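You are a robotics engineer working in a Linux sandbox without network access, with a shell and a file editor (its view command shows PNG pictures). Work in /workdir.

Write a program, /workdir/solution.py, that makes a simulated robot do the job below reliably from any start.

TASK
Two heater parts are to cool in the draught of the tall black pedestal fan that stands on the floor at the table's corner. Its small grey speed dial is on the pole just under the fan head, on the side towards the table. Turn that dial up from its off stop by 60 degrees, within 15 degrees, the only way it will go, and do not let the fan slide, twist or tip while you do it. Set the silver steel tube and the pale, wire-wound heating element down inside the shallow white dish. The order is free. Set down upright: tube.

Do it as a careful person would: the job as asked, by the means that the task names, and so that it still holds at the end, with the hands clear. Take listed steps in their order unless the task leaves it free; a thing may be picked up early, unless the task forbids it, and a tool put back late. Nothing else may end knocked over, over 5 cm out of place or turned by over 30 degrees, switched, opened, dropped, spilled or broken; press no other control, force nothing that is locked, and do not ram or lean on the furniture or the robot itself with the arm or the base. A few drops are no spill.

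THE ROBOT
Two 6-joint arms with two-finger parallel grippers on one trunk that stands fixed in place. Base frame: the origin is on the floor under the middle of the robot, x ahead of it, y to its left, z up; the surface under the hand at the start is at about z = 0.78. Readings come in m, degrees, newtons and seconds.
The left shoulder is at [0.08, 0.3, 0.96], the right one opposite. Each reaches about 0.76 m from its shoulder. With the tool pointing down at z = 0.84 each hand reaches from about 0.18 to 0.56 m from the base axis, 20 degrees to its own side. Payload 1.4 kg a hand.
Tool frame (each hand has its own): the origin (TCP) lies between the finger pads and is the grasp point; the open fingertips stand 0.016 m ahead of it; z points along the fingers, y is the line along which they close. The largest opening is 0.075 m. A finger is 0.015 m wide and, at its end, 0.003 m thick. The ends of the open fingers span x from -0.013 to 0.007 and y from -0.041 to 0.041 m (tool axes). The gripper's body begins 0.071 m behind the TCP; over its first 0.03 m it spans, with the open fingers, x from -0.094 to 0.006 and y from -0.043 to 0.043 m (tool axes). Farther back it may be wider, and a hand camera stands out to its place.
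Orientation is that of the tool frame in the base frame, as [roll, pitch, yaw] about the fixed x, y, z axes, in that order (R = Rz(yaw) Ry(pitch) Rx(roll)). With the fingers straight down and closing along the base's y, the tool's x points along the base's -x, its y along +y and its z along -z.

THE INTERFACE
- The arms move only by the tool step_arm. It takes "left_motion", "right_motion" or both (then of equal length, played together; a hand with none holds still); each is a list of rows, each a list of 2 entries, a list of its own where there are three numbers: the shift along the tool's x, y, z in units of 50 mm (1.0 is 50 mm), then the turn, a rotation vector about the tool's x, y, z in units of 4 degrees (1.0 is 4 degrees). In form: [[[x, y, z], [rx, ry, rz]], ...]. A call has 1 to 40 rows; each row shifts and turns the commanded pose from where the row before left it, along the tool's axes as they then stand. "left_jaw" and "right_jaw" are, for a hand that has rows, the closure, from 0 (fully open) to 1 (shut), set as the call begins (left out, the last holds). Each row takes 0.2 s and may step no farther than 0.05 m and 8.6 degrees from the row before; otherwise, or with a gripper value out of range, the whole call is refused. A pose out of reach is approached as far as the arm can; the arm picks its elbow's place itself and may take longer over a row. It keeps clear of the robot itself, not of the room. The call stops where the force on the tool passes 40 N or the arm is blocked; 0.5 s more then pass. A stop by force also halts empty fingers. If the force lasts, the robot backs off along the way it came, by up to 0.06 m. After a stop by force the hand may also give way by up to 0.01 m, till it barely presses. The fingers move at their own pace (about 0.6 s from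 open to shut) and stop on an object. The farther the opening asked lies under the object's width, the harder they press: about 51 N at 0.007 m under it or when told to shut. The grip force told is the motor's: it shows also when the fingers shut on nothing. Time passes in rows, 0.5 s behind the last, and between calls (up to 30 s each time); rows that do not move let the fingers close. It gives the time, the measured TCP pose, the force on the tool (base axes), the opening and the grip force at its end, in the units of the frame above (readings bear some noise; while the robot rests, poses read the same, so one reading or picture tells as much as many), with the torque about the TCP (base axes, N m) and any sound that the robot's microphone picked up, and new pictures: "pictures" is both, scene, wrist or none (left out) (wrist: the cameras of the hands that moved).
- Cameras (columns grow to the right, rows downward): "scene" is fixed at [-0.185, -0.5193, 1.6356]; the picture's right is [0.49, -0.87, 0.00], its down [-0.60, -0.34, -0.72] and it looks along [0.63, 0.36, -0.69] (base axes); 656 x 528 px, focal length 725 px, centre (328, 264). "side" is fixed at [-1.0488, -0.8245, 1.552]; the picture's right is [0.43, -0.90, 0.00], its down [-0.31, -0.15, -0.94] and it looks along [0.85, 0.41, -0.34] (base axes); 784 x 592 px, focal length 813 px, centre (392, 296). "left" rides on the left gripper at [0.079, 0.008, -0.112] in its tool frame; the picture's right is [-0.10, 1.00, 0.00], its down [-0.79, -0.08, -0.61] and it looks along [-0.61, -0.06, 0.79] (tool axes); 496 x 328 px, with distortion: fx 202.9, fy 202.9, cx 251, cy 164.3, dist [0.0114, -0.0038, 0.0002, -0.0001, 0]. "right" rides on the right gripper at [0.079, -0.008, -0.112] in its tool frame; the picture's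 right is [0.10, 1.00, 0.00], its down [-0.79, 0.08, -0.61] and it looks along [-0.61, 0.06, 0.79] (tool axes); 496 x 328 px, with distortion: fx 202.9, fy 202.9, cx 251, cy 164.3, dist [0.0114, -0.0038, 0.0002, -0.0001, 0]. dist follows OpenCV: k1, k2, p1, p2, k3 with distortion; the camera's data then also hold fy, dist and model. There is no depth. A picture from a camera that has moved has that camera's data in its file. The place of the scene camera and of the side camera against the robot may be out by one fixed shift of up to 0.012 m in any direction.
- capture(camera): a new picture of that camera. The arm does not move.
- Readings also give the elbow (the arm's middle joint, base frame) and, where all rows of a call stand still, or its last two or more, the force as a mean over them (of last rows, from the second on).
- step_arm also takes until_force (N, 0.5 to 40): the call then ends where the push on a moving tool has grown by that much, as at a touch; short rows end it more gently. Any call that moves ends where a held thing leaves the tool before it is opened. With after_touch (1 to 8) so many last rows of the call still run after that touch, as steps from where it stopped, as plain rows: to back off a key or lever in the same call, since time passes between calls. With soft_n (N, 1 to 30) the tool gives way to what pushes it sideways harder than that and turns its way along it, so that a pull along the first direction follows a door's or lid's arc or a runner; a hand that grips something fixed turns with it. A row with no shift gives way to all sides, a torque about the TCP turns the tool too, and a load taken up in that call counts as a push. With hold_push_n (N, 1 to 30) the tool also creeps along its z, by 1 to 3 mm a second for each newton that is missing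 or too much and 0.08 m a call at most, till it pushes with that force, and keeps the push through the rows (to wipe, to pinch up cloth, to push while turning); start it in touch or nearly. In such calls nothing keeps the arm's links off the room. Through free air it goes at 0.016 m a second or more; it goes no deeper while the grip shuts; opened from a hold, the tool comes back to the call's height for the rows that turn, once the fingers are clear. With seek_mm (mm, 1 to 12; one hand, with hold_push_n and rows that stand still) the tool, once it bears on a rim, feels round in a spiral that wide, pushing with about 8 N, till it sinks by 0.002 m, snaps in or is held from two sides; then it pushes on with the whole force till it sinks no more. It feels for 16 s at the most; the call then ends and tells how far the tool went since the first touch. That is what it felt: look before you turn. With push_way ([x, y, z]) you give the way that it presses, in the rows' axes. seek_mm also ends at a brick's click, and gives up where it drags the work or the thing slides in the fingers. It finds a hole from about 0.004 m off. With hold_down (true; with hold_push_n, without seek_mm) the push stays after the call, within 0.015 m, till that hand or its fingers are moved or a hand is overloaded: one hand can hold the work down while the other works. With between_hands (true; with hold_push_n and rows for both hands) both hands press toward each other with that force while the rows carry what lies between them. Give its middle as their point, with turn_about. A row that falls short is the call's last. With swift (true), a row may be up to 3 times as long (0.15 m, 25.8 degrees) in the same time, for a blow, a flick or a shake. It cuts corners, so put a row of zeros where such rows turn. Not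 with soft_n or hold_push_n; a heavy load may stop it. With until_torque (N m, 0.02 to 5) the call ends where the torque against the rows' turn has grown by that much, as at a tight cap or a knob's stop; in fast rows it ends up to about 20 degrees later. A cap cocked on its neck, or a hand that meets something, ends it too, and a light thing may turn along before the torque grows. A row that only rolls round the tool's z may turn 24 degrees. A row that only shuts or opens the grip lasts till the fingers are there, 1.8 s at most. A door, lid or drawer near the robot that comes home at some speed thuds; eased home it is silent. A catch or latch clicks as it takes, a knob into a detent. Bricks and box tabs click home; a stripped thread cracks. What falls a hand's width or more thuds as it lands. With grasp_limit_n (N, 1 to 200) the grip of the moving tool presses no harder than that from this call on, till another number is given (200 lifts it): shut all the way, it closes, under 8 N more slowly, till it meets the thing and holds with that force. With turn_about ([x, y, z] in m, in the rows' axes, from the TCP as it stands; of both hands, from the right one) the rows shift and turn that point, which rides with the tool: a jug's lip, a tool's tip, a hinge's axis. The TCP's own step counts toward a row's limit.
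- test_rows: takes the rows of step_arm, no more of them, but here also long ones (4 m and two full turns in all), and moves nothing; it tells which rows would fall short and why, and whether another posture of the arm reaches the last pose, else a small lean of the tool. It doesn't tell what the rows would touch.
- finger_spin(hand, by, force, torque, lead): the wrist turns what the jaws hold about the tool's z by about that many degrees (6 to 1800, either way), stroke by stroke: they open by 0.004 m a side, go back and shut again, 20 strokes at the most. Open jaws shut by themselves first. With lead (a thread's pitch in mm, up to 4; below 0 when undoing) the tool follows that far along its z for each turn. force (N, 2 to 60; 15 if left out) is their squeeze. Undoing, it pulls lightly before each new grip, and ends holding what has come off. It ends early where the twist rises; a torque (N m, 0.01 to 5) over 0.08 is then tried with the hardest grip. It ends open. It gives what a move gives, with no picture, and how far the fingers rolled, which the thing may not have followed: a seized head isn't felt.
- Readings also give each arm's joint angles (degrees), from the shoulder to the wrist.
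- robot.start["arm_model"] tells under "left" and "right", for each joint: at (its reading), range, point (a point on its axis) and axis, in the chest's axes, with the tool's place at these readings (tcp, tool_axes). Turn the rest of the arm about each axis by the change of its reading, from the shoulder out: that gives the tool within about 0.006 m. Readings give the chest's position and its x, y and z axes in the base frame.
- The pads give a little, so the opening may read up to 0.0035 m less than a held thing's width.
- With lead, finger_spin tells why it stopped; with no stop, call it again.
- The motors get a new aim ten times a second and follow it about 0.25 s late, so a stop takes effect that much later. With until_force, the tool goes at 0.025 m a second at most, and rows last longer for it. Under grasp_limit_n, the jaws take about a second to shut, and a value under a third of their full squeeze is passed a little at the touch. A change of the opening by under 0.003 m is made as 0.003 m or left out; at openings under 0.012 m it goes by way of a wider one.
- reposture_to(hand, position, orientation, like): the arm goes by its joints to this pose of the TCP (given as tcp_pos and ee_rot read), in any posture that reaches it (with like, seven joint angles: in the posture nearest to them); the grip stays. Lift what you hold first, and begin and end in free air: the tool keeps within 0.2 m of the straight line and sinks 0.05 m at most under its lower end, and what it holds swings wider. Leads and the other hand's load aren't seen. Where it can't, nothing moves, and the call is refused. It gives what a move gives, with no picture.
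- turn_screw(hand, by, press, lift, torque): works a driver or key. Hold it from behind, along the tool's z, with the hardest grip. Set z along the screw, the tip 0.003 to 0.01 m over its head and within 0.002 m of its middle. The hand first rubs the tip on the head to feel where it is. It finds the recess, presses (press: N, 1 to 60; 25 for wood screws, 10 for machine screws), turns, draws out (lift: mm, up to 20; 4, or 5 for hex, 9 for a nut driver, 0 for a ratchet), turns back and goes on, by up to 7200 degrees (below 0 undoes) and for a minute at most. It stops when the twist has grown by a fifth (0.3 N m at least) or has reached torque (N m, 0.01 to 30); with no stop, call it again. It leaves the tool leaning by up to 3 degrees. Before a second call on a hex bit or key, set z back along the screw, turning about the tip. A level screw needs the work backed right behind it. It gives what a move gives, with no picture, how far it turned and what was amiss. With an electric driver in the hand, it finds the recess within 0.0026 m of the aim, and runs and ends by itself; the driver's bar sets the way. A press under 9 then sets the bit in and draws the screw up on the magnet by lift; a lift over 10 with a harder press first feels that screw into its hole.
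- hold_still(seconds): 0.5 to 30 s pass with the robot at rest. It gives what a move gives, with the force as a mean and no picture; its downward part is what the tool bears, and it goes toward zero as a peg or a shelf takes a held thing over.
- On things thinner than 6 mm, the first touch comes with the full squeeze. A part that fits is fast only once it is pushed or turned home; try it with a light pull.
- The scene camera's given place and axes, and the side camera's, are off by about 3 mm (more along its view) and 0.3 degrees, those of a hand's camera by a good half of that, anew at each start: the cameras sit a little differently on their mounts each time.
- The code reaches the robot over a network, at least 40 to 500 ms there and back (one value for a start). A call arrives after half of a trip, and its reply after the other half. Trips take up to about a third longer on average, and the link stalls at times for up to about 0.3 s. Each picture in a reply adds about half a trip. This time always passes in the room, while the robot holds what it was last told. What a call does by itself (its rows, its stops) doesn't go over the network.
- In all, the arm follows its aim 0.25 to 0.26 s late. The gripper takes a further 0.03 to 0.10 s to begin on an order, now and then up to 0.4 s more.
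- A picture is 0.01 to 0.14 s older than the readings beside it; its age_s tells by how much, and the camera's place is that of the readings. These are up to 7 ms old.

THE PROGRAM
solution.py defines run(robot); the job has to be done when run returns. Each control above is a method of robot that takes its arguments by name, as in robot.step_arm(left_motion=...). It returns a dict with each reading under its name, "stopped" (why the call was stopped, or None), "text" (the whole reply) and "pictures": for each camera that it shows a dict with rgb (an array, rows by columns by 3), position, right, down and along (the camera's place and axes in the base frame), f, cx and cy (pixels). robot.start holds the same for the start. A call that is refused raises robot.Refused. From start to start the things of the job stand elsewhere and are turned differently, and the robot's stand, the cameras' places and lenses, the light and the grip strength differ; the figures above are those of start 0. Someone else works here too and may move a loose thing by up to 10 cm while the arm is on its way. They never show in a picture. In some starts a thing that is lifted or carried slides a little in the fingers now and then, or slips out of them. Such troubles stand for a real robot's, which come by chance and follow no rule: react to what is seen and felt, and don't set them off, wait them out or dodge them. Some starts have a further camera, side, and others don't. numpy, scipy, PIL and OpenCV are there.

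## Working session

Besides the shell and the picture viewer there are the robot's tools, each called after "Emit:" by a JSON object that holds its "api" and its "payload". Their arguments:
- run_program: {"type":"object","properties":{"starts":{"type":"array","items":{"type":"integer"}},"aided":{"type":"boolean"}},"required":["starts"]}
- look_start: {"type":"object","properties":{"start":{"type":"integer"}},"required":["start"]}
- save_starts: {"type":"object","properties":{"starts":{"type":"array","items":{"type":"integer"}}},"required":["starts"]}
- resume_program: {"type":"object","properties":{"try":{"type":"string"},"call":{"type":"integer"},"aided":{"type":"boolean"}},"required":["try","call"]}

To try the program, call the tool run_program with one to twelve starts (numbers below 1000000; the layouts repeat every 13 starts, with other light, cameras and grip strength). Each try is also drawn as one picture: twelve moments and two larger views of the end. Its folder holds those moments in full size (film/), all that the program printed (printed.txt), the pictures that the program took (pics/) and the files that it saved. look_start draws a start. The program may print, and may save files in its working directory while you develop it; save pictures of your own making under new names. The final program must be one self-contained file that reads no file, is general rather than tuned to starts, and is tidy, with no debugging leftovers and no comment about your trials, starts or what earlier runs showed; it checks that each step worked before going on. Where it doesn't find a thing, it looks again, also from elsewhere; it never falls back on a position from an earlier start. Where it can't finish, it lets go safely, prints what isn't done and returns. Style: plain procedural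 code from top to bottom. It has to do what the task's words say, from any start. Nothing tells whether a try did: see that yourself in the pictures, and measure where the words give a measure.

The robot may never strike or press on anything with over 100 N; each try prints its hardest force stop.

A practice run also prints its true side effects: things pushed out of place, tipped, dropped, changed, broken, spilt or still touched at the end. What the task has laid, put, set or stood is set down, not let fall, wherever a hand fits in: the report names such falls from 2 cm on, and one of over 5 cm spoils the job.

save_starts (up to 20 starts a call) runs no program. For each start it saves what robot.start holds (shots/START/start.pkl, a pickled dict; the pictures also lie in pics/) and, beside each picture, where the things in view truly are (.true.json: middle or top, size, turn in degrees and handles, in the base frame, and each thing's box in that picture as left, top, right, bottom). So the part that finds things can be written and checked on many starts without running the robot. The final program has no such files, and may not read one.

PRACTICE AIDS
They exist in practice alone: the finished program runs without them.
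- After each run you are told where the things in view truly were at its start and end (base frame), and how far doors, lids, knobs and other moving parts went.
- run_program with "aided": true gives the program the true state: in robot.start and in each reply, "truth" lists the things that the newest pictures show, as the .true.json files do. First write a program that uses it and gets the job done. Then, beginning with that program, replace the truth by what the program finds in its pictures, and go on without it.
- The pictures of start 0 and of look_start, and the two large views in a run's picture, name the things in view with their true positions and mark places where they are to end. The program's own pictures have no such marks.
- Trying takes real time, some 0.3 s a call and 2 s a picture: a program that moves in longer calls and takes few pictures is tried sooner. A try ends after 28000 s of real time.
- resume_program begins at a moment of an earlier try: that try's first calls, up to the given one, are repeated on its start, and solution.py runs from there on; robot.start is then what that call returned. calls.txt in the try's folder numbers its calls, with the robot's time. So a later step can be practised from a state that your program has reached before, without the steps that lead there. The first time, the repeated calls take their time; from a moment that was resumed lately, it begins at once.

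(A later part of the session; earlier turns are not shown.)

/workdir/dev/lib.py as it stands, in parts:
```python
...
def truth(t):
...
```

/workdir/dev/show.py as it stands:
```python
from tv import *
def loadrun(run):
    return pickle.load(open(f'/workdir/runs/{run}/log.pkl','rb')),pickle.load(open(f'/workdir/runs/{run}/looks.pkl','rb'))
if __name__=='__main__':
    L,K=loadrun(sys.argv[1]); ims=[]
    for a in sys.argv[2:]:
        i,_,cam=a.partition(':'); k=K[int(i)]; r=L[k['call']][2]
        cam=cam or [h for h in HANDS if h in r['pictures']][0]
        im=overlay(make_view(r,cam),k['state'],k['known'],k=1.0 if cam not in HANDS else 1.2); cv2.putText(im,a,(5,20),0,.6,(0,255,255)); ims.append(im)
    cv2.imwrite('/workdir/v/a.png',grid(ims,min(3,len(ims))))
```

Emit:
{"api": "run_program", "payload": {"starts": [0,2,4,5,6,8,9,12], "aided": true}}

```text
start 0: the program ran to its end; ended at 466 s after 123 calls; force stops 0; side effects: none; picture: runs/016_start0/film.png
truly, at the start (base frame, m): second line fan speed dial middle [0.623, 0.11, 0.955], turned to 0.0 degrees (shut 0.0, open 180.0); returned heating element middle [0.329, -0.287, 0.795], turned 2.0 degrees; counting dish top [0.539, -0.433, 0.784], turned 97.0 degrees; sample heater tube middle [0.292, -0.361, 0.827], turned 96.0 degrees; counting dish middle [0.539, -0.433, 0.797], turned 97.0 degrees
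truly, at the end (base frame, m): second line fan speed dial middle [0.623, 0.11, 0.955], turned to 0.0 degrees (shut 0.0, open 180.0); returned heating element middle [0.501, -0.431, 0.799], turned 99.0 degrees; counting dish top [0.54, -0.432, 0.784], turned 97.0 degrees; sample heater tube middle [0.563, -0.391, 0.831], turned -43.0 degrees; counting dish middle [0.54, -0.432, 0.797], turned 97.0 degrees
truly, parts that move: second line fan speed dial turns from 0 (shut) to 180 (open) degrees: 0 at the start, 0 to 0 on the way, 0 at the end; second line fan rotor turns from 0 (shut) to 360 (open) degrees: -0 at the start, -0 to -0 on the way, -0 at the end; second line fan head turns from -12 (shut) to 16 (open) degrees: 0.1 at the start, 0.1 to 0.1 on the way, 0.1 at the end
/workdir/dev/main.py:690: RuntimeWarning: Mean of empty slice.
  scores[members] = view["evidence"][level, way % 16, (edges[:, 6] == 0) * 1, v, u].mean(1) / 100
  ret = um.true_divide(
[True, True]

start 2: the program ran to its end; ended at 262 s after 60 calls; force stops 0; side effects: element back tipped; element back on the floor; element back was dropped, not set down; picture: runs/016_start2/film.png
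truly, at the start (base frame, m): second line fan speed dial middle [0.573, 0.11, 0.955], turned to 0.0 degrees (shut 0.0, open 180.0); returned heating element middle [0.354, -0.353, 0.795], turned 135.0 degrees; counting dish top [0.599, -0.406, 0.784], turned -97.0 degrees; sample heater tube middle [0.459, -0.402, 0.827], turned -125.0 degrees; counting dish middle [0.599, -0.406, 0.797], turned -97.0 degrees
truly, at the end (base frame, m): second line fan speed dial middle [0.573, 0.11, 0.955], turned to 0.0 degrees (shut 0.0, open 180.0); returned heating element middle [0.879, 0.01, 0.015], turned -18.0 degrees; counting dish top [0.599, -0.406, 0.784], turned -97.0 degrees; sample heater tube middle [0.588, -0.421, 0.831], turned -67.0 degrees; counting dish middle [0.599, -0.406, 0.797], turned -97.0 degrees
truly, parts that move: second line fan speed dial turns from 0 (shut) to 180 (open) degrees: 0 at the start, 0 to 0 on the way, 0 at the end; second line fan rotor turns from 0 (shut) to 360 (open) degrees: -0 at the start, -0 to -0 on the way, -0 at the end; second line fan head turns from -12 (shut) to 16 (open) degrees: 0.1 at the start, 0.1 to 0.1 on the way, 0.1 at the end
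/workdir/dev/main.py:690: RuntimeWarning: Mean of empty slice.
  scores[members] = view["evidence"][level, way % 16, (edges[:, 6] == 0) * 1, v, u].mean(1) / 100
  ret = um.true_divide(
[False, True]

start 4: the program ran to its end; ended at 894 s after 239 calls; force stops 0; side effects: tube sample tipped; tube sample was dropped, not set down; picture: runs/016_start4/film.png
truly, at the start (base frame, m): second line fan speed dial middle [0.623, 0.06, 0.955], turned to 0.0 degrees (shut 0.0, open 180.0); returned heating element middle [0.613, -0.339, 0.795], turned -10.0 degrees; counting dish top [0.672, -0.492, 0.784], turned -92.0 degrees; sample heater tube middle [0.441, -0.475, 0.827], turned 76.0 degrees; counting dish middle [0.672, -0.492, 0.797], turned -92.0 degrees
truly, at the end (base frame, m): second line fan speed dial middle [0.623, 0.06, 0.955], turned to 0.0 degrees (shut 0.0, open 180.0); returned heating element middle [0.676, -0.522, 0.799], turned -3.0 degrees; counting dish top [0.672, -0.492, 0.784], turned -92.0 degrees; sample heater tube middle [0.618, -0.001, 0.065], turned 24.0 degrees; counting dish middle [0.672, -0.492, 0.797], turned -92.0 degrees
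truly, parts that move: second line fan speed dial turns from 0 (shut) to 180 (open) degrees: 0 at the start, 0 to 0 on the way, 0 at the end; second line fan rotor turns from 0 (shut) to 360 (open) degrees: -0 at the start, -0 to -0 on the way, -0 at the end; second line fan head turns from -12 (shut) to 16 (open) degrees: 0.1 at the start, 0.1 to 0.1 on the way, 0.1 at the end
[True, False]

start 5: the program ran to its end; ended at 905 s after 234 calls; force stops 0; side effects: tube sample tipped; tube sample was dropped, not set down; sample heater tube was let fall 8 cm into its place; picture: runs/016_start5/film.png
truly, at the start (base frame, m): second line fan speed dial middle [0.773, 0.31, 0.955], turned to 0.0 degrees (shut 0.0, open 180.0); returned heating element middle [0.595, -0.252, 0.795], turned 42.0 degrees; counting dish top [0.755, -0.187, 0.784], turned -105.0 degrees; sample heater tube middle [0.451, -0.307, 0.827], turned -74.0 degrees; counting dish middle [0.755, -0.187, 0.797], turned -105.0 degrees
truly, at the end (base frame, m): second line fan speed dial middle [0.773, 0.31, 0.955], turned to 0.0 degrees (shut 0.0, open 180.0); returned heating element middle [0.752, -0.224, 0.799], turned -7.0 degrees; counting dish top [0.756, -0.187, 0.784], turned -105.0 degrees; sample heater tube middle [0.787, -0.162, 0.803], turned -176.0 degrees; counting dish middle [0.756, -0.187, 0.797], turned -105.0 degrees; second line fan head middle [0.841, 0.193, 1.17], turned to 0.1 degrees (shut -12.0, open 16.0)
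truly, parts that move: second line fan speed dial turns from 0 (shut) to 180 (open) degrees: 0 at the start, 0 to 0 on the way, 0 at the end; second line fan head turns from -12 (shut) to 16 (open) degrees: 0.1 at the start, 0.1 to 0.1 on the way, 0.1 at the end; second line fan rotor turns from 0 (shut) to 360 (open) degrees: -0 at the start, -0 to -0 on the way, -0 at the end
[True, False]

start 6: the program ran to its end; ended at 250 s after 70 calls; force stops 0; side effects: element back was dropped, not set down; returned heating element was let fall 6 cm into its place; picture: runs/016_start6/film.png
truly, at the start (base frame, m): second line fan speed dial middle [0.624, -0.469, 0.955], turned to 0.0 degrees (shut 0.0, open 180.0); returned heating element middle [0.189, -0.627, 0.795], turned 18.0 degrees; counting dish top [0.339, -0.817, 0.784], turned -134.0 degrees; sample heater tube middle [0.134, -0.554, 0.827], turned -130.0 degrees; counting dish middle [0.339, -0.817, 0.797], turned -134.0 degrees
truly, at the end (base frame, m): second line fan speed dial middle [0.624, -0.469, 0.955], turned to 0.0 degrees (shut 0.0, open 180.0); returned heating element middle [0.356, -0.803, 0.799], turned 137.0 degrees; counting dish top [0.339, -0.817, 0.784], turned -134.0 degrees; sample heater tube middle [0.295, -0.838, 0.831], turned 159.0 degrees; counting dish middle [0.339, -0.817, 0.797], turned -134.0 degrees; second line fan rotor middle [0.585, -0.618, 1.17], turned to -0.0 degrees (shut 0.0, open 360.0); second line fan head middle [0.589, -0.599, 1.17], turned to 0.1 degrees (shut -12.0, open 16.0)
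truly, parts that move: second line fan speed dial turns from 0 (shut) to 180 (open) degrees: 0 at the start, 0 to 0 on the way, 0 at the end; second line fan rotor turns from 0 (shut) to 360 (open) degrees: -0 at the start, -0 to -0 on the way, -0 at the end; second line fan head turns from -12 (shut) to 16 (open) degrees: 0.1 at the start, 0.1 to 0.1 on the way, 0.1 at the end
/workdir/dev/main.py:690: RuntimeWarning: Mean of empty slice.
  scores[members] = view["evidence"][level, way % 16, (edges[:, 6] == 0) * 1, v, u].mean(1) / 100
  ret = um.true_divide(
[True, True]

start 8: the program ran to its end; ended at 371 s after 118 calls; force stops 0; side effects: sample heater tube was let fall 4 cm into its place; picture: runs/016_start8/film.png
truly, at the start (base frame, m): second line fan speed dial middle [0.673, 0.16, 0.955], turned to 0.0 degrees (shut 0.0, open 180.0); returned heating element middle [0.357, -0.251, 0.795], turned -175.0 degrees; counting dish top [0.61, -0.414, 0.784], turned 179.0 degrees; sample heater tube middle [0.386, -0.435, 0.827], turned -140.0 degrees; counting dish middle [0.61, -0.414, 0.797], turned 179.0 degrees
truly, at the end (base frame, m): second line fan speed dial middle [0.673, 0.16, 0.955], turned to 0.0 degrees (shut 0.0, open 180.0); returned heating element middle [0.592, -0.419, 0.799], turned 139.0 degrees; counting dish top [0.61, -0.414, 0.784], turned 179.0 degrees; sample heater tube middle [0.661, -0.39, 0.831], turned -35.0 degrees; counting dish middle [0.61, -0.414, 0.797], turned 179.0 degrees
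truly, parts that move: second line fan speed dial turns from 0 (shut) to 180 (open) degrees: 0 at the start, 0 to 0 on the way, 0 at the end; second line fan rotor turns from 0 (shut) to 360 (open) degrees: -0 at the start, -0 to -0 on the way, -0 at the end
[True, True]

start 9: the program ran to its end; ended at 303 s after 84 calls; force stops 0; side effects: none; picture: runs/016_start9/film.png
truly, at the start (base frame, m): second line fan speed dial middle [0.623, 0.06, 0.955], turned to 0.0 degrees (shut 0.0, open 180.0); returned heating element middle [0.436, -0.337, 0.795], turned 13.0 degrees; counting dish top [0.619, -0.423, 0.784], turned -120.0 degrees; sample heater tube middle [0.472, -0.46, 0.827], turned 127.0 degrees; counting dish middle [0.619, -0.423, 0.797], turned -120.0 degrees
truly, at the end (base frame, m): second line fan speed dial middle [0.623, 0.06, 0.955], turned to 0.0 degrees (shut 0.0, open 180.0); returned heating element middle [0.638, -0.401, 0.799], turned -30.0 degrees; counting dish top [0.619, -0.423, 0.784], turned -120.0 degrees; sample heater tube middle [0.587, -0.45, 0.831], turned 133.0 degrees; counting dish middle [0.619, -0.423, 0.797], turned -120.0 degrees; second line fan rotor middle [0.7, -0.073, 1.17], turned to -0.0 degrees (shut 0.0, open 360.0); second line fan head middle [0.691, -0.057, 1.17], turned to 0.1 degrees (shut -12.0, open 16.0)
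truly, parts that move: second line fan speed dial turns from 0 (shut) to 180 (open) degrees: 0 at the start, 0 to 0 on the way, 0 at the end; second line fan rotor turns from 0 (shut) to 360 (open) degrees: -0 at the start, -0 to -0 on the way, -0 at the end; second line fan head turns from -12 (shut) to 16 (open) degrees: 0.1 at the start, 0.1 to 0.1 on the way, 0.1 at the end
/workdir/dev/main.py:690: RuntimeWarning: Mean of empty slice.
  scores[members] = view["evidence"][level, way % 16, (edges[:, 6] == 0) * 1, v, u].mean(1) / 100
  ret = um.true_divide(
[True, True]

start 12: the program ran to its end; ended at 1437 s after 390 calls; force stops 0; side effects: tube sample tipped; tube sample was dropped, not set down; picture: runs/016_start12/film.png
truly, at the start (base frame, m): second line fan speed dial middle [0.773, 0.31, 0.955], turned to 0.0 degrees (shut 0.0, open 180.0); returned heating element middle [0.562, -0.087, 0.795], turned -167.0 degrees; counting dish top [0.76, -0.25, 0.784], turned -99.0 degrees; sample heater tube middle [0.531, -0.153, 0.827], turned -27.0 degrees; counting dish middle [0.76, -0.25, 0.797], turned -99.0 degrees
truly, at the end (base frame, m): second line fan speed dial middle [0.773, 0.31, 0.955], turned to 0.0 degrees (shut 0.0, open 180.0); returned heating element middle [0.775, -0.205, 0.799], turned 177.0 degrees; counting dish top [0.761, -0.25, 0.784], turned -100.0 degrees; sample heater tube middle [0.741, -0.295, 0.803], turned -123.0 degrees; counting dish middle [0.761, -0.25, 0.797], turned -100.0 degrees; second line fan head middle [0.841, 0.193, 1.17], turned to 0.1 degrees (shut -12.0, open 16.0)
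truly, parts that move: second line fan speed dial turns from 0 (shut) to 180 (open) degrees: 0 at the start, 0 to 0 on the way, 0 at the end; second line fan head turns from -12 (shut) to 16 (open) degrees: 0.1 at the start, 0.1 to 0.1 on the way, 0.1 at the end; second line fan rotor turns from 0 (shut) to 360 (open) degrees: -0 at the start, -0 to -0 on the way, -0 at the end
[True, False]
```

```bash
cd /workdir; for s in 2 6 8; do echo == $s; cut -c1-190 runs/016_start$s/debug.txt | grep -v "^down\|^find\|^tally" | sed -n '/INJECT/,$p' | head -40; done
```

```text
== 2
INJECT element 0.6934781866603541
dropped t 95.6 None F [1.2, 0.1, 0.1] w 0.0 38.9 
LOOK 6 call 17 t 95.6 seen ['be', 'fa', 'di', 'tu']  di [0, -2, 0] tu [0, -1, 0]
LOOK 7 call 19 t 102.2 seen ['be', 'fa', 'di', 'tu']  di [0, -2, 0] tu [0, -1, 0]
LOOK 8 call 21 t 111.3 seen ['be', 'fa', 'di', 'tu']  di [0, -2, 0] tu [0, -1, 0]
LOOK 9 call 23 t 121.0 seen ['be', 'fa', 'di', 'tu']  di [0, -2, 0] tu [0, -1, 0]
LOOK 10 call 25 t 132.0 seen ['be', 'fa', 'di']  di [1, -2, 0] tu [0, -1, 0]
LOOK 11 call 27 t 143.8 seen ['be', 'fa', 'di', 'tu']  di [1, -2, 0] tu [0, -1, 0]
LOOK 12 call 29 t 155.5 seen ['be', 'fa', 'di', 'tu']  di [0, -1, 0] tu [0, -1, 0]
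LOOK 13 call 31 t 171.9 seen ['be', 'fa', 'di', 'tu']  di [1, -2, 0] tu [0, -1, 0]
LOOK 14 call 33 t 183.0 seen ['be', 'fa', 'di', 'tu']  di [0, -2, 0] tu [0, 0, 0]
LOOK 15 call 35 t 193.4 seen ['be', 'fa', 'di', 'tu']  di [1, -2, 0] tu [0, 0, 0]
plan [('tube', 'dish')] 0.0 0.0 [[0.4, 0.0, -0.75, -0.23, 0.26, 0.24, -0.0]]
LOOK 16 call 38 t 211.2 seen ['di', 'tu']  di [0, -2, 0] tu [0, -1, 0]
take 0.035 True t 211.2 None F [4.0, 0.0, -0.2] w 0.0633 0.0  off [-1.1 15.9 68.4] 0.7
LOOK 17 call 40 t 215.2 seen ['di', 'tu']  di [1, -2, 0] tu [0, -1, 0]
take 0 True t 215.2 None F [0.5, 1.2, 1.3] w 0.0633 0.1  off [-1.6  7.1 37.4] 0.8
shut t 221.5 None F [-1.6, 1.0, 1.1] w 0.0381 21.5  off [-0.7 -0.5 -2.5] 0.3
lifted t 224.4 None F [-0.3, -0.6, -3.1] w 0.0381 21.9  off [-1.2  1.  67.4] 0.5
LOOK 18 call 44 t 225.4 seen ['be', 'fa', 'di']  di [1, -2, 0] tu [2, -1, 1]
spot 5.82527981640657e-05 [[0.4, 0.0, -0.75, -0.23, 0.26, 0.24, -0.0]]
put 0 t 225.4 None F [1.1, -0.6, -2.8] w 0.0381 21.4  off [-127.5   19.5   65.6] 58.5
LOOK 19 call 46 t 231.7 seen ['be', 'fa', 'di']  di [1, -2, 0] tu [1, -3, 0]
put 1 t 231.7 None F [-7.0, 2.3, -0.7] w 0.0381 21.4  off [ 0.4  0.9 74.2] 0.4
LOOK 20 call 55 t 247.1 seen ['be', 'fa', 'di']  di [0, -2, 0] tu [0, -1, -1]
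open t 250.2 None F [0.2, -0.4, 2.1] w 0.0549 0.1 
LOOK 21 call 60 t 261.5 seen ['be', 'fa', 'di', 'tu']  di [1, -1, 0] tu [1, -1, 0]
== 6
INJECT element 1.0441409956268828
dropped t 102.9 None F [0.6, -1.3, 1.1] w 0.0 40.0 
LOOK 6 call 19 t 102.9 seen ['be', 'fa', 'di', 'tu']  di [4, 1, 0] tu [4, 4, 1]
LOOK 7 call 22 t 113.0 seen ['be', 'fa', 'di', 'tu', 'el']  di [5, 3, 0] el [5, 3, 0] tu [4, 4, 1]
LOOK 8 call 24 t 123.5 seen ['be', 'fa', 'di', 'tu', 'el']  di [5, 3, 0] el [5, 3, 0] tu [4, 4, 1]
plan [('element', 'dish'), ('tube', 'dish')] 0.46 0.56 [[0.62, -0.12, -0.47, 0.34, 0.02, -0.5, 0.16], [0.48, -0.04, 0.89, -0.63, 0.52, 0.5, -0.22]]
plan [('tube', 'dish'), ('element', 'dish')] 0.9 0.68 [[0.64, -0.09, -0.27, -0.72, -0.56, -0.3, 0.15], [0.66, -0.64, -0.35, 0.44, 0.0, -0.5, 0.17]]
LOOK 9 call 27 t 140.6 seen ['be', 'di', 'el']  di [4, 3, 0] el [4, 4, 0] tu [4, 4, 1]
take 0.035 True t 140.6 None F [1.8, -5.5, -0.7] w 0.0556 0.2  off [-19.8  21.6  67.5] 0.9
LOOK 10 call 29 t 144.6 seen ['di', 'el']  di [2, 5, 0] el [5, 3, 0] tu [4, 4, 1]
take 0 True t 144.6 None F [-3.4, 5.2, 1.3] w 0.0556 0.1  off [-9.  10.1 34.9] 0.1
shut t 150.9 None F [-2.8, 3.3, 0.6] w 0.0304 22.4  off [ 2.3 -2.1  1.1] 0.6
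lifted t 153.6 None F [-0.1, 0.3, -2.7] w 0.0304 22.1  off [-1.6  3.6 63.2] 1.2
LOOK 11 call 33 t 154.7 seen ['be', 'fa', 'di', 'tu']  di [3, 3, 0] el [3, 3, 1] tu [4, 4, 1]
spot 0.5434142647003232 [[0.9, 0.02, -0.56, 0.37, 0.0, -0.49, 0.12], [0.48, -0.01, 0.89, -0.6, 0.47, 0.5, -0.18]]
put 0 t 154.7 None F [-0.2, 0.0, -2.6] w 0.0304 22.6  off [-1.4 -1.9 60.9] 6.2
LOOK 12 call 42 t 172.6 seen ['be', 'fa', 'di', 'tu']  di [3, 3, 0] el [6, 4, 0] tu [4, 4, 1]
open t 178.0 None F [-0.6, -1.2, 0.8] w 0.0483 0.1 
LOOK 13 call 46 t 187.3 seen ['be', 'fa', 'di', 'tu', 'el']  di [4, 3, 0] el [6, 4, 1] tu [4, 4, 1]
plan [('tube', 'dish')] 0.16 0.52 [[0.51, 0.3, -0.24, -0.59, 0.41, -0.38, -0.04]]
LOOK 14 call 49 t 199.9 seen ['be', 'fa', 'di', 'tu', 'el']  di [4, 3, 0] el [6, 5, 1] tu [5, 4, 1]
take 0.035 True t 199.9 None F [1.0, -3.3, -0.4] w 0.0633 0.0  off [-24.6  -1.1  65.9] 0.7
LOOK 15 call 51 t 204.0 seen ['be', 'fa', 'di', 'tu', 'el']  di [4, 3, 0] el [6, 5, 1] tu [5, 3, 1]
take 0 True t 204.0 None F [-0.4, -0.9, 1.5] w 0.0633 0.2  off [-11.6  -3.   34.2] 0.8
shut t 210.3 None F [0.3, -0.2, 2.0] w 0.0371 25.4  off [1.3 1.6 0.2] 0.7
lifted t 213.0 None F [0.8, -0.6, -3.2] w 0.0371 25.2  off [-0.1  1.  68. ] 0.9
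LOOK 16 call 55 t 214.0 seen ['be', 'fa', 'di', 'el']  di [5, 3, 0] el [6, 5, 1] tu [5, 6, 1]
spot 0.1892593982923209 [[1.0, -0.02, -0.34, -0.6, 0.43, -0.37, -0.04]]
put 0 t 214.0 None F [0.4, 0.0, -2.9] w 0.0371 25.8  off [-160.6  280.    64.2] 70.4
LOOK 17 call 57 t 222.2 seen ['be', 'fa', 'di', 'el']  di [5, 3, 0] el [5, 4, 1] tu [3, 4, 3]
put 1 t 222.2 None F [-2.0, 7.3, -1.5] w 0.0371 25.0  off [ 4.6  3.4 71.3] 0.6
LOOK 18 call 65 t 235.8 seen ['be', 'fa', 'di', 'el']  di [5, 3, 0] el [5, 5, 1] tu [6, 3, 2]
open t 238.9 None F [-0.9, 2.7, 0.1] w 0.0549 0.1 
LOOK 19 call 70 t 249.4 seen ['be', 'fa', 'di', 'tu', 'el']  di [5, 4, 0] el [6, 5, 1] tu [5, 3, 1]
== 8
INJECT tube 1.0548041961160028
dropped t 152.0 None F [1.4, 0.3, 1.0] w 0.0 27.4 
LOOK 12 call 42 t 152.0 seen ['be', 'fa', 'di', 'el']  di [0, 0, 0] el [-1, -1, 1]
LOOK 13 call 45 t 160.4 seen ['be', 'fa', 'di', 'el', 'tu']  di [0, -1, 0] el [-1, -1, 1] tu [0, -7, 0]
LOOK 14 call 47 t 169.2 seen ['be', 'fa', 'di', 'el', 'tu']  di [0, -1, 0] el [-1, -1, 0] tu [1, -7, 0]
LOOK 15 call 57 t 191.8 seen ['be', 'fa', 'di', 'el', 'tu']  di [-1, 0, 0] el [-2, -1, 1] tu [-1, -6, 0]
grooves [[0.0, 0.0], [0.0, 0.79], [0.0, 0.85], [0.01, 0.98]]
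plan [('tube', 'dish')] 10.21 1.93 [[0.07, 1.0, 0.95, 0.65, 0.51, 0.18, -0.13]]
plan [('tube', 'bench'), ('tube', 'dish')] 3.92 1.15 [[-0.05, -1.0, 1.0, -1.0, -0.66, 0.67, 0.02], [0.64, 0.38, 0.83, 0.63, 0.48, -0.88, -0.1]]
plan [('tube', 'side'), ('tube', 'dish')] 0.65 0.58 [[0.47, -0.83, 0.66, -1.0, 0.97, -0.41, 0.05], [-0.32, 0.55, 0.03, 0.64, 0.48, 0.24, -0.24]]
LOOK 16 call 60 t 222.2 seen ['be', 'fa', 'di', 'el', 'tu']  di [-1, -2, 0] el [-2, -2, 1] tu [-1, -1, 0]
take 0.035 True t 222.2 None F [3.5, -0.5, -0.5] w 0.0632 0.0  off [-18.3  -7.   67.6] 1.1
LOOK 17 call 62 t 225.8 seen ['be', 'fa', 'di', 'el', 'tu']  di [-1, -2, 0] el [-2, -1, 0] tu [-2, -1, 0]
take 0 True t 225.8 None F [0.4, -0.5, 1.5] w 0.0632 0.1  off [-9.4 -2.3 34.8] 0.7
shut t 232.0 None F [-3.8, 0.1, 1.4] w 0.0386 21.8  off [1.7 1.6 0.7] 0.6
lifted t 234.7 None F [-4.2, 0.6, -1.5] w 0.0386 22.3  off [-4.3 -1.5 65.9] 1.2
LOOK 18 call 66 t 235.5 seen ['be', 'fa', 'di', 'el']  di [-1, -2, 0] el [-1, -1, 0] tu [-1, -3, 0]
spot 0.5025926023616741 [[-0.97, -0.11, 0.72, -1.0, 0.98, -0.41, -0.02], [-0.32, 0.57, 0.31, 0.64, 0.49, 0.23, -0.2]]
put 0 t 235.5 None F [-0.8, 1.2, -2.8] w 0.0386 22.2  off [104.5 -45.7  66.6] 72.4
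LOOK 19 call 68 t 242.2 seen ['be', 'fa', 'di', 'el']  di [-1, -2, 0] el [-1, -2, 0] tu [-1, 1, -1]
put 1 t 242.2 None F [2.4, -0.6, -0.4] w 0.0386 21.7  off [-0.4  0.9 70.5] 0.7
LOOK 20 call 77 t 256.0 seen ['be', 'fa', 'di', 'el']  di [-1, -2, 0] el [-2, -3, 0] tu [-2, -1, 0]
open t 259.0 None F [-0.3, 0.0, 2.4] w 0.0556 0.0 
LOOK 21 call 82 t 270.4 seen ['be', 'fa', 'di', 'el', 'tu']  di [-1, -3, 0] el [-1, -3, 0] tu [1, -2, 0]
LOOK 22 call 92 t 295.7 seen ['be', 'fa', 'di', 'tu']  di [0, -3, 0] el [-1, -3, 0] tu [0, -3, 0]
grooves [[0.14, 0.0], [0.0, 0.0], [0.16, 0.01], [0.06, 0.0]]
plan [('tube', 'dish')] 0.35 0.49 [[-0.33, 0.54, 0.04, 0.63, 0.48, 0.21, -0.1]]
LOOK 23 call 95 t 320.3 seen ['be', 'di', 'tu']  di [0, -3, 0] el [-1, -2, 0] tu [0, -2, 0]
take 0.035 True t 320.3 None F [-3.1, 1.7, 0.1] w 0.0636 0.1  off [  3.6 -13.7  67.8] 1.1
LOOK 24 call 97 t 323.8 seen ['be', 'di', 'el', 'tu']  di [1, -2, 0] el [0, -1, 0] tu [0, -1, 0]
take 0 True t 323.8 None F [-0.3, 0.5, 1.7] w 0.0636 0.2  off [  2.5 -10.1  33.5] 0.7
shut t 329.8 None F [-3.2, 0.1, 1.3] w 0.038 21.4  off [ 0.   1.4 -1. ] 0.3
lifted t 332.5 None F [0.7, 0.5, -2.3] w 0.038 21.4  off [-2.1 -0.1 66.7] 0.7
LOOK 25 call 101 t 333.3 seen ['be', 'fa', 'di', 'el']  di [0, -2, 0] el [0, -2, 0] tu [-1, -2, 1]
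spot 0.3862252406349801 [[-0.23, -0.02, 0.14, 0.63, 0.49, 0.21, 0.01]]
put 0 t 333.3 None F [0.7, -0.2, -2.4] w 0.038 20.6  off [-271.2   76.8   16.1] 92.2
LOOK 26 call 104 t 343.1 seen ['be', 'fa', 'di', 'el']  di [0, -3, 0] el [-1, -3, 0] tu [1, -1, 0]
put 1 t 343.1 None F [-0.2, 0.3, 2.3] w 0.038 21.2  off [-1.3 -1.1 70.1] 0.9
LOOK 27 call 113 t 356.7 seen ['be', 'fa', 'di', 'el']  di [-1, -3, 0] el [-2, -4, 0] tu [-2, -4, 0]
open t 359.5 None F [1.1, -0.1, 2.2] w 0.0552 0.1 
```

```bash
cd /workdir/dev; cat > tr.py <<'E'
from show import *
run,name=sys.argv[1:3]; L,K=loadrun(run); last=None
for i,(n,k,r) in enumerate(L):
    T=truth(r.get('truth',[]))
    if name in T:
        c=np.array(T[name]['centre'])
        if last is None or np.linalg.norm(c-last)>0.002: print(i,r['t'],c,T[name].get('yaw'),T[name].get('tilt'),'tcp',r['right_tcp_pos'],'w',r['right_width'],r.get('heard'))
        last=c
E
for a in "016_start2 element" "016_start4 tube" "016_start0 tube" "016_start9 element" "016_start8 tube" "016_start5 tube" "016_start12 tube"; do echo == $a; grep INJECT ../runs/${a% *}/debug.txt; python tr.py $a | head -14; done
```

```text
== 016_start2 element
INJECT element 0.6934781866603541
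0 0.0 [ 0.354 -0.353  0.795] 135.0 0 tcp [0.3984, -0.298, 0.8846] w 0.0749 None
12 81.9 [ 0.353 -0.354  0.867] 135.0 1 tcp [0.3494, -0.353, 0.8764] w 0.0304 None
14 89.0 [ 0.558 -0.338  0.924] 142.0 5 tcp [0.5542, -0.3386, 0.9336] w 0.0304 None
15 90.6 [ 0.617 -0.126  0.05 ] -82.0 64 tcp [0.5777, -0.3526, 0.9393] w 0.0584 None
16 94.5 [0.879 0.01  0.015] -18.0 90 tcp [0.5786, -0.3544, 0.9382] w 0.0 thud, thud
== 016_start4 tube
INJECT tube 0.7307871432900003
0 0.0 [ 0.441 -0.475  0.827] 76.0 0 tcp [0.3973, -0.3023, 0.8845] w 0.075 None
39 134.9 [ 0.436 -0.474  0.896] 75.0 2 tcp [0.4356, -0.4704, 0.9172] w 0.0378 None
41 141.1 [ 0.638 -0.452  0.947] 145.0 7 tcp [0.6399, -0.4508, 0.9601] w 0.0378 None
42 142.5 [ 0.641 -0.072  0.087] -30.0 145 tcp [0.6563, -0.4501, 0.9468] w 0.0578 thud, thud, thud
43 146.3 [ 0.618 -0.001  0.065] 24.0 98 tcp [0.6585, -0.4516, 0.9484] w 0.0 thud
== 016_start0 tube
INJECT tube 0.8410648130270288
0 0.0 [ 0.292 -0.361  0.827] 96.0 0 tcp [0.3977, -0.3032, 0.8846] w 0.0749 None
56 236.4 [ 0.291 -0.362  0.894] 96.0 1 tcp [0.2902, -0.3587, 0.9196] w 0.0384 None
58 245.9 [ 0.584 -0.455  0.916] 169.0 6 tcp [0.5763, -0.4564, 0.9425] w 0.0384 None
59 247.3 [ 0.536 -0.383  0.82 ] 22.0 67 tcp [0.5741, -0.4723, 0.9353] w 0.0583 thud
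103 420.8 [ 0.532 -0.386  0.819] 16.0 68 tcp [0.523, -0.3528, 0.8437] w 0.0374 None
104 423.4 [ 0.527 -0.385  0.883] 16.0 68 tcp [0.5178, -0.3518, 0.9085] w 0.0374 None
106 429.6 [ 0.529 -0.384  0.921] 16.0 68 tcp [0.5197, -0.3506, 0.9468] w 0.0374 None
107 434.2 [ 0.558 -0.391  0.9  ] -44.0 2 tcp [0.5514, -0.391, 0.9279] w 0.0374 None
109 440.6 [ 0.563 -0.394  0.88 ] -43.0 1 tcp [0.5566, -0.3928, 0.9082] w 0.0374 None
110 442.2 [ 0.559 -0.392  0.869] -42.0 1 tcp [0.5531, -0.3909, 0.8974] w 0.0374 None
111 443.9 [ 0.56  -0.393  0.859] -42.0 1 tcp [0.5534, -0.3906, 0.8871] w 0.0374 None
112 445.5 [ 0.56  -0.393  0.855] -43.0 1 tcp [0.5539, -0.3912, 0.8826] w 0.0374 None
113 447.1 [ 0.56  -0.393  0.845] -42.0 1 tcp [0.554, -0.3913, 0.8727] w 0.0374 None
114 448.7 [ 0.559 -0.392  0.837] -43.0 1 tcp [0.5528, -0.3913, 0.8646] w 0.0374 None
== 016_start9 element
INJECT element 1.0839950349211342
0 0.0 [ 0.436 -0.337  0.795] 13.0 0 tcp [0.3969, -0.2979, 0.8841] w 0.0751 None
9 70.9 [ 0.39  -0.362  0.795] 14.0 0 tcp [0.4268, -0.3388, 0.8353] w 0.056 None
24 124.9 [ 0.387 -0.361  0.865] 14.0 0 tcp [0.3848, -0.361, 0.8702] w 0.0304 None
26 133.3 [ 0.608 -0.446  0.873] -29.0 0 tcp [0.6069, -0.4478, 0.8781] w 0.0304 None
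27 134.7 [ 0.608 -0.45   0.799] -34.0 0 tcp [0.607, -0.4483, 0.8757] w 0.0586 None
41 198.1 [ 0.61  -0.447  0.8  ] -33.0 0 tcp [0.6088, -0.4484, 0.8067] w 0.0304 None
42 200.7 [ 0.603 -0.447  0.862] -33.0 1 tcp [0.6016, -0.4475, 0.87] w 0.0304 None
44 206.1 [ 0.634 -0.404  0.874] -31.0 0 tcp [0.633, -0.4021, 0.8809] w 0.0304 None
46 210.9 [ 0.635 -0.401  0.845] -30.0 1 tcp [0.6342, -0.3989, 0.8514] w 0.0304 None
47 212.5 [ 0.634 -0.401  0.835] -30.0 0 tcp [0.633, -0.3993, 0.8421] w 0.0304 None
48 214.2 [ 0.635 -0.401  0.827] -30.0 0 tcp [0.634, -0.3996, 0.8336] w 0.0304 None
49 215.8 [ 0.635 -0.401  0.815] -30.0 0 tcp [0.634, -0.3991, 0.8219] w 0.0304 None
50 217.4 [ 0.635 -0.401  0.809] -30.0 0 tcp [0.6337, -0.3994, 0.8164] w 0.0304 None
51 219.1 [ 0.634 -0.401  0.8  ] -30.0 0 tcp [0.6329, -0.3997, 0.8065] w 0.0304 None
== 016_start8 tube
INJECT tube 1.0548041961160028
0 0.0 [ 0.386 -0.435  0.827] -140.0 0 tcp [0.3976, -0.2986, 0.8847] w 0.075 None
37 138.6 [ 0.384 -0.435  0.899] -140.0 0 tcp [0.3865, -0.4373, 0.9133] w 0.038 None
39 145.9 [ 0.647 -0.391  0.907] -51.0 2 tcp [0.6486, -0.3942, 0.924] w 0.038 None
40 147.1 [ 0.507 -0.316  0.799] 90.0 90 tcp [0.6558, -0.3939, 0.9184] w 0.058 None
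64 232.0 [ 0.508 -0.312  0.799] 88.0 90 tcp [0.4836, -0.3107, 0.8022] w 0.0386 None
65 234.7 [ 0.5   -0.313  0.864] 92.0 91 tcp [0.477, -0.3138, 0.8681] w 0.0386 None
67 241.4 [ 0.38  -0.291  0.869] 15.0 90 tcp [0.3739, -0.2678, 0.8713] w 0.0386 None
69 245.7 [ 0.381 -0.29   0.844] 14.0 90 tcp [0.3754, -0.2686, 0.8466] w 0.0386 None
70 247.1 [ 0.381 -0.29   0.836] 14.0 90 tcp [0.3756, -0.2684, 0.8379] w 0.0386 None
71 248.5 [ 0.381 -0.291  0.826] 14.0 90 tcp [0.3747, -0.2682, 0.8282] w 0.0386 None
72 250.0 [ 0.38  -0.291  0.818] 14.0 90 tcp [0.3741, -0.269, 0.8197] w 0.0386 None
73 251.4 [ 0.381 -0.29   0.808] 14.0 90 tcp [0.3752, -0.2688, 0.8108] w 0.0386 None
74 252.9 [ 0.38  -0.291  0.8  ] 14.0 90 tcp [0.3742, -0.268, 0.8018] w 0.0386 None
100 332.5 [ 0.377 -0.291  0.866] 15.0 90 tcp [0.3853, -0.3125, 0.8739] w 0.038 None
== 016_start5 tube
INJECT tube 0.9881026509561377
0 0.0 [ 0.451 -0.307  0.827] -74.0 0 tcp [0.3949, -0.297, 0.8859] w 0.075 None
62 218.8 [ 0.449 -0.309  0.828] -74.0 0 tcp [0.4514, -0.3106, 0.8404] w 0.038 None
63 221.4 [ 0.449 -0.308  0.895] -74.0 1 tcp [0.4518, -0.3083, 0.9091] w 0.038 None
65 228.7 [ 0.742 -0.158  0.91 ] -12.0 1 tcp [0.7486, -0.1614, 0.9201] w 0.038 None
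66 229.9 [ 0.786 -0.162  0.803] -176.0 90 tcp [0.7504, -0.1553, 0.9185] w 0.058 None
== 016_start12 tube
INJECT tube 0.8122297092012426
0 0.0 [ 0.531 -0.153  0.827] -27.0 0 tcp [0.3989, -0.2995, 0.8855] w 0.075 None
13 80.7 [ 0.527 -0.156  0.891] -28.0 3 tcp [0.526, -0.1546, 0.916] w 0.0385 None
15 87.8 [ 0.75  -0.182  0.94 ] -8.0 7 tcp [0.7462, -0.1834, 0.9673] w 0.038 None
16 89.2 [ 0.741 -0.295  0.803] -123.0 90 tcp [0.7508, -0.1926, 0.9542] w 0.058 thud
```

```bash
cd /workdir; ls; ls src dev runs; wc -l src/*.py
```

```text
dev
mont.py
pics
runs
shots
solution.py
src
src_011
src_012
start0
summ.py
v
zoom.py
dev:
__pycache__
a1.py
a10.py
a11.py
a2.py
a3.py
a4.py
a5.py
a6.py
a7.py
a8.py
a9.py
build.py
bundle.pkl
bundle.py
bundle2.pkl
bundle3.pkl
bundle3.py
bundle4.pkl
bundle4.py
c1.py
c2.py
c3.py
c4.py
core.py
d1.py
d2.py
dialplan.py
e1.py
e2.py
e3.py
e4.py
e5.py
edit.py
err_002_start0.pkl
err_004_start0.pkl
errstudy.py
ex.py
f1.py
f2.py
g1.py
g2.py
g3.py
g5.py
g6.py
g7.py
harness.py
k1.py
l1.py
l2.py
l3.py
l4.py
l5.py
lag.py
lib.py
ly1.py
ly2.py
ly3.py
ly4.py
m1.py
m2.py
m3.py
main.py
ptr.pkl
run10.sh
s1.py
s2.py
show.py
solution_drop.py
solution_wrap.py
t1.py
t10.py
t11.py
t12.py
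t2.py
t3.py
t4.py
t5.py
t6.py
t7.py
t8.py
t9.py
tr.py
tv.py
v1.py
v2.py
v3.py
v4.py
vis.py
z1.py
z2.py
z3.py

runs:
002_start0
003_start0
003_start8
004_start0
004_start8
005_start0
005_start6
005_start8
006_start0
006_start1
006_start5
007_start0
008_start1
008_start3
008_start5
008_start6
008_start8
009_start9
010_start0
010_start1
010_start5
010_start6
011_start10
011_start11
011_start12
011_start13
011_start14
011_start2
011_start20
011_start3
011_start4
011_start5
011_start7
011_start8
012_start10
012_start11
012_start12
012_start20
012_start3
012_start7
013_start10
014_start10
015_start10
016_start0
016_start12
016_start2
016_start4
016_start5
016_start6
016_start8
016_start9

src:
p1.py
p2.py
p3.py
p3b.py
p4.py
p5.py
p6.py
p9.py
  298 src/p1.py
  464 src/p2.py
  196 src/p3.py
  211 src/p3b.py
  120 src/p4.py
  107 src/p5.py
  175 src/p6.py
    8 src/p9.py
 1579 total
```

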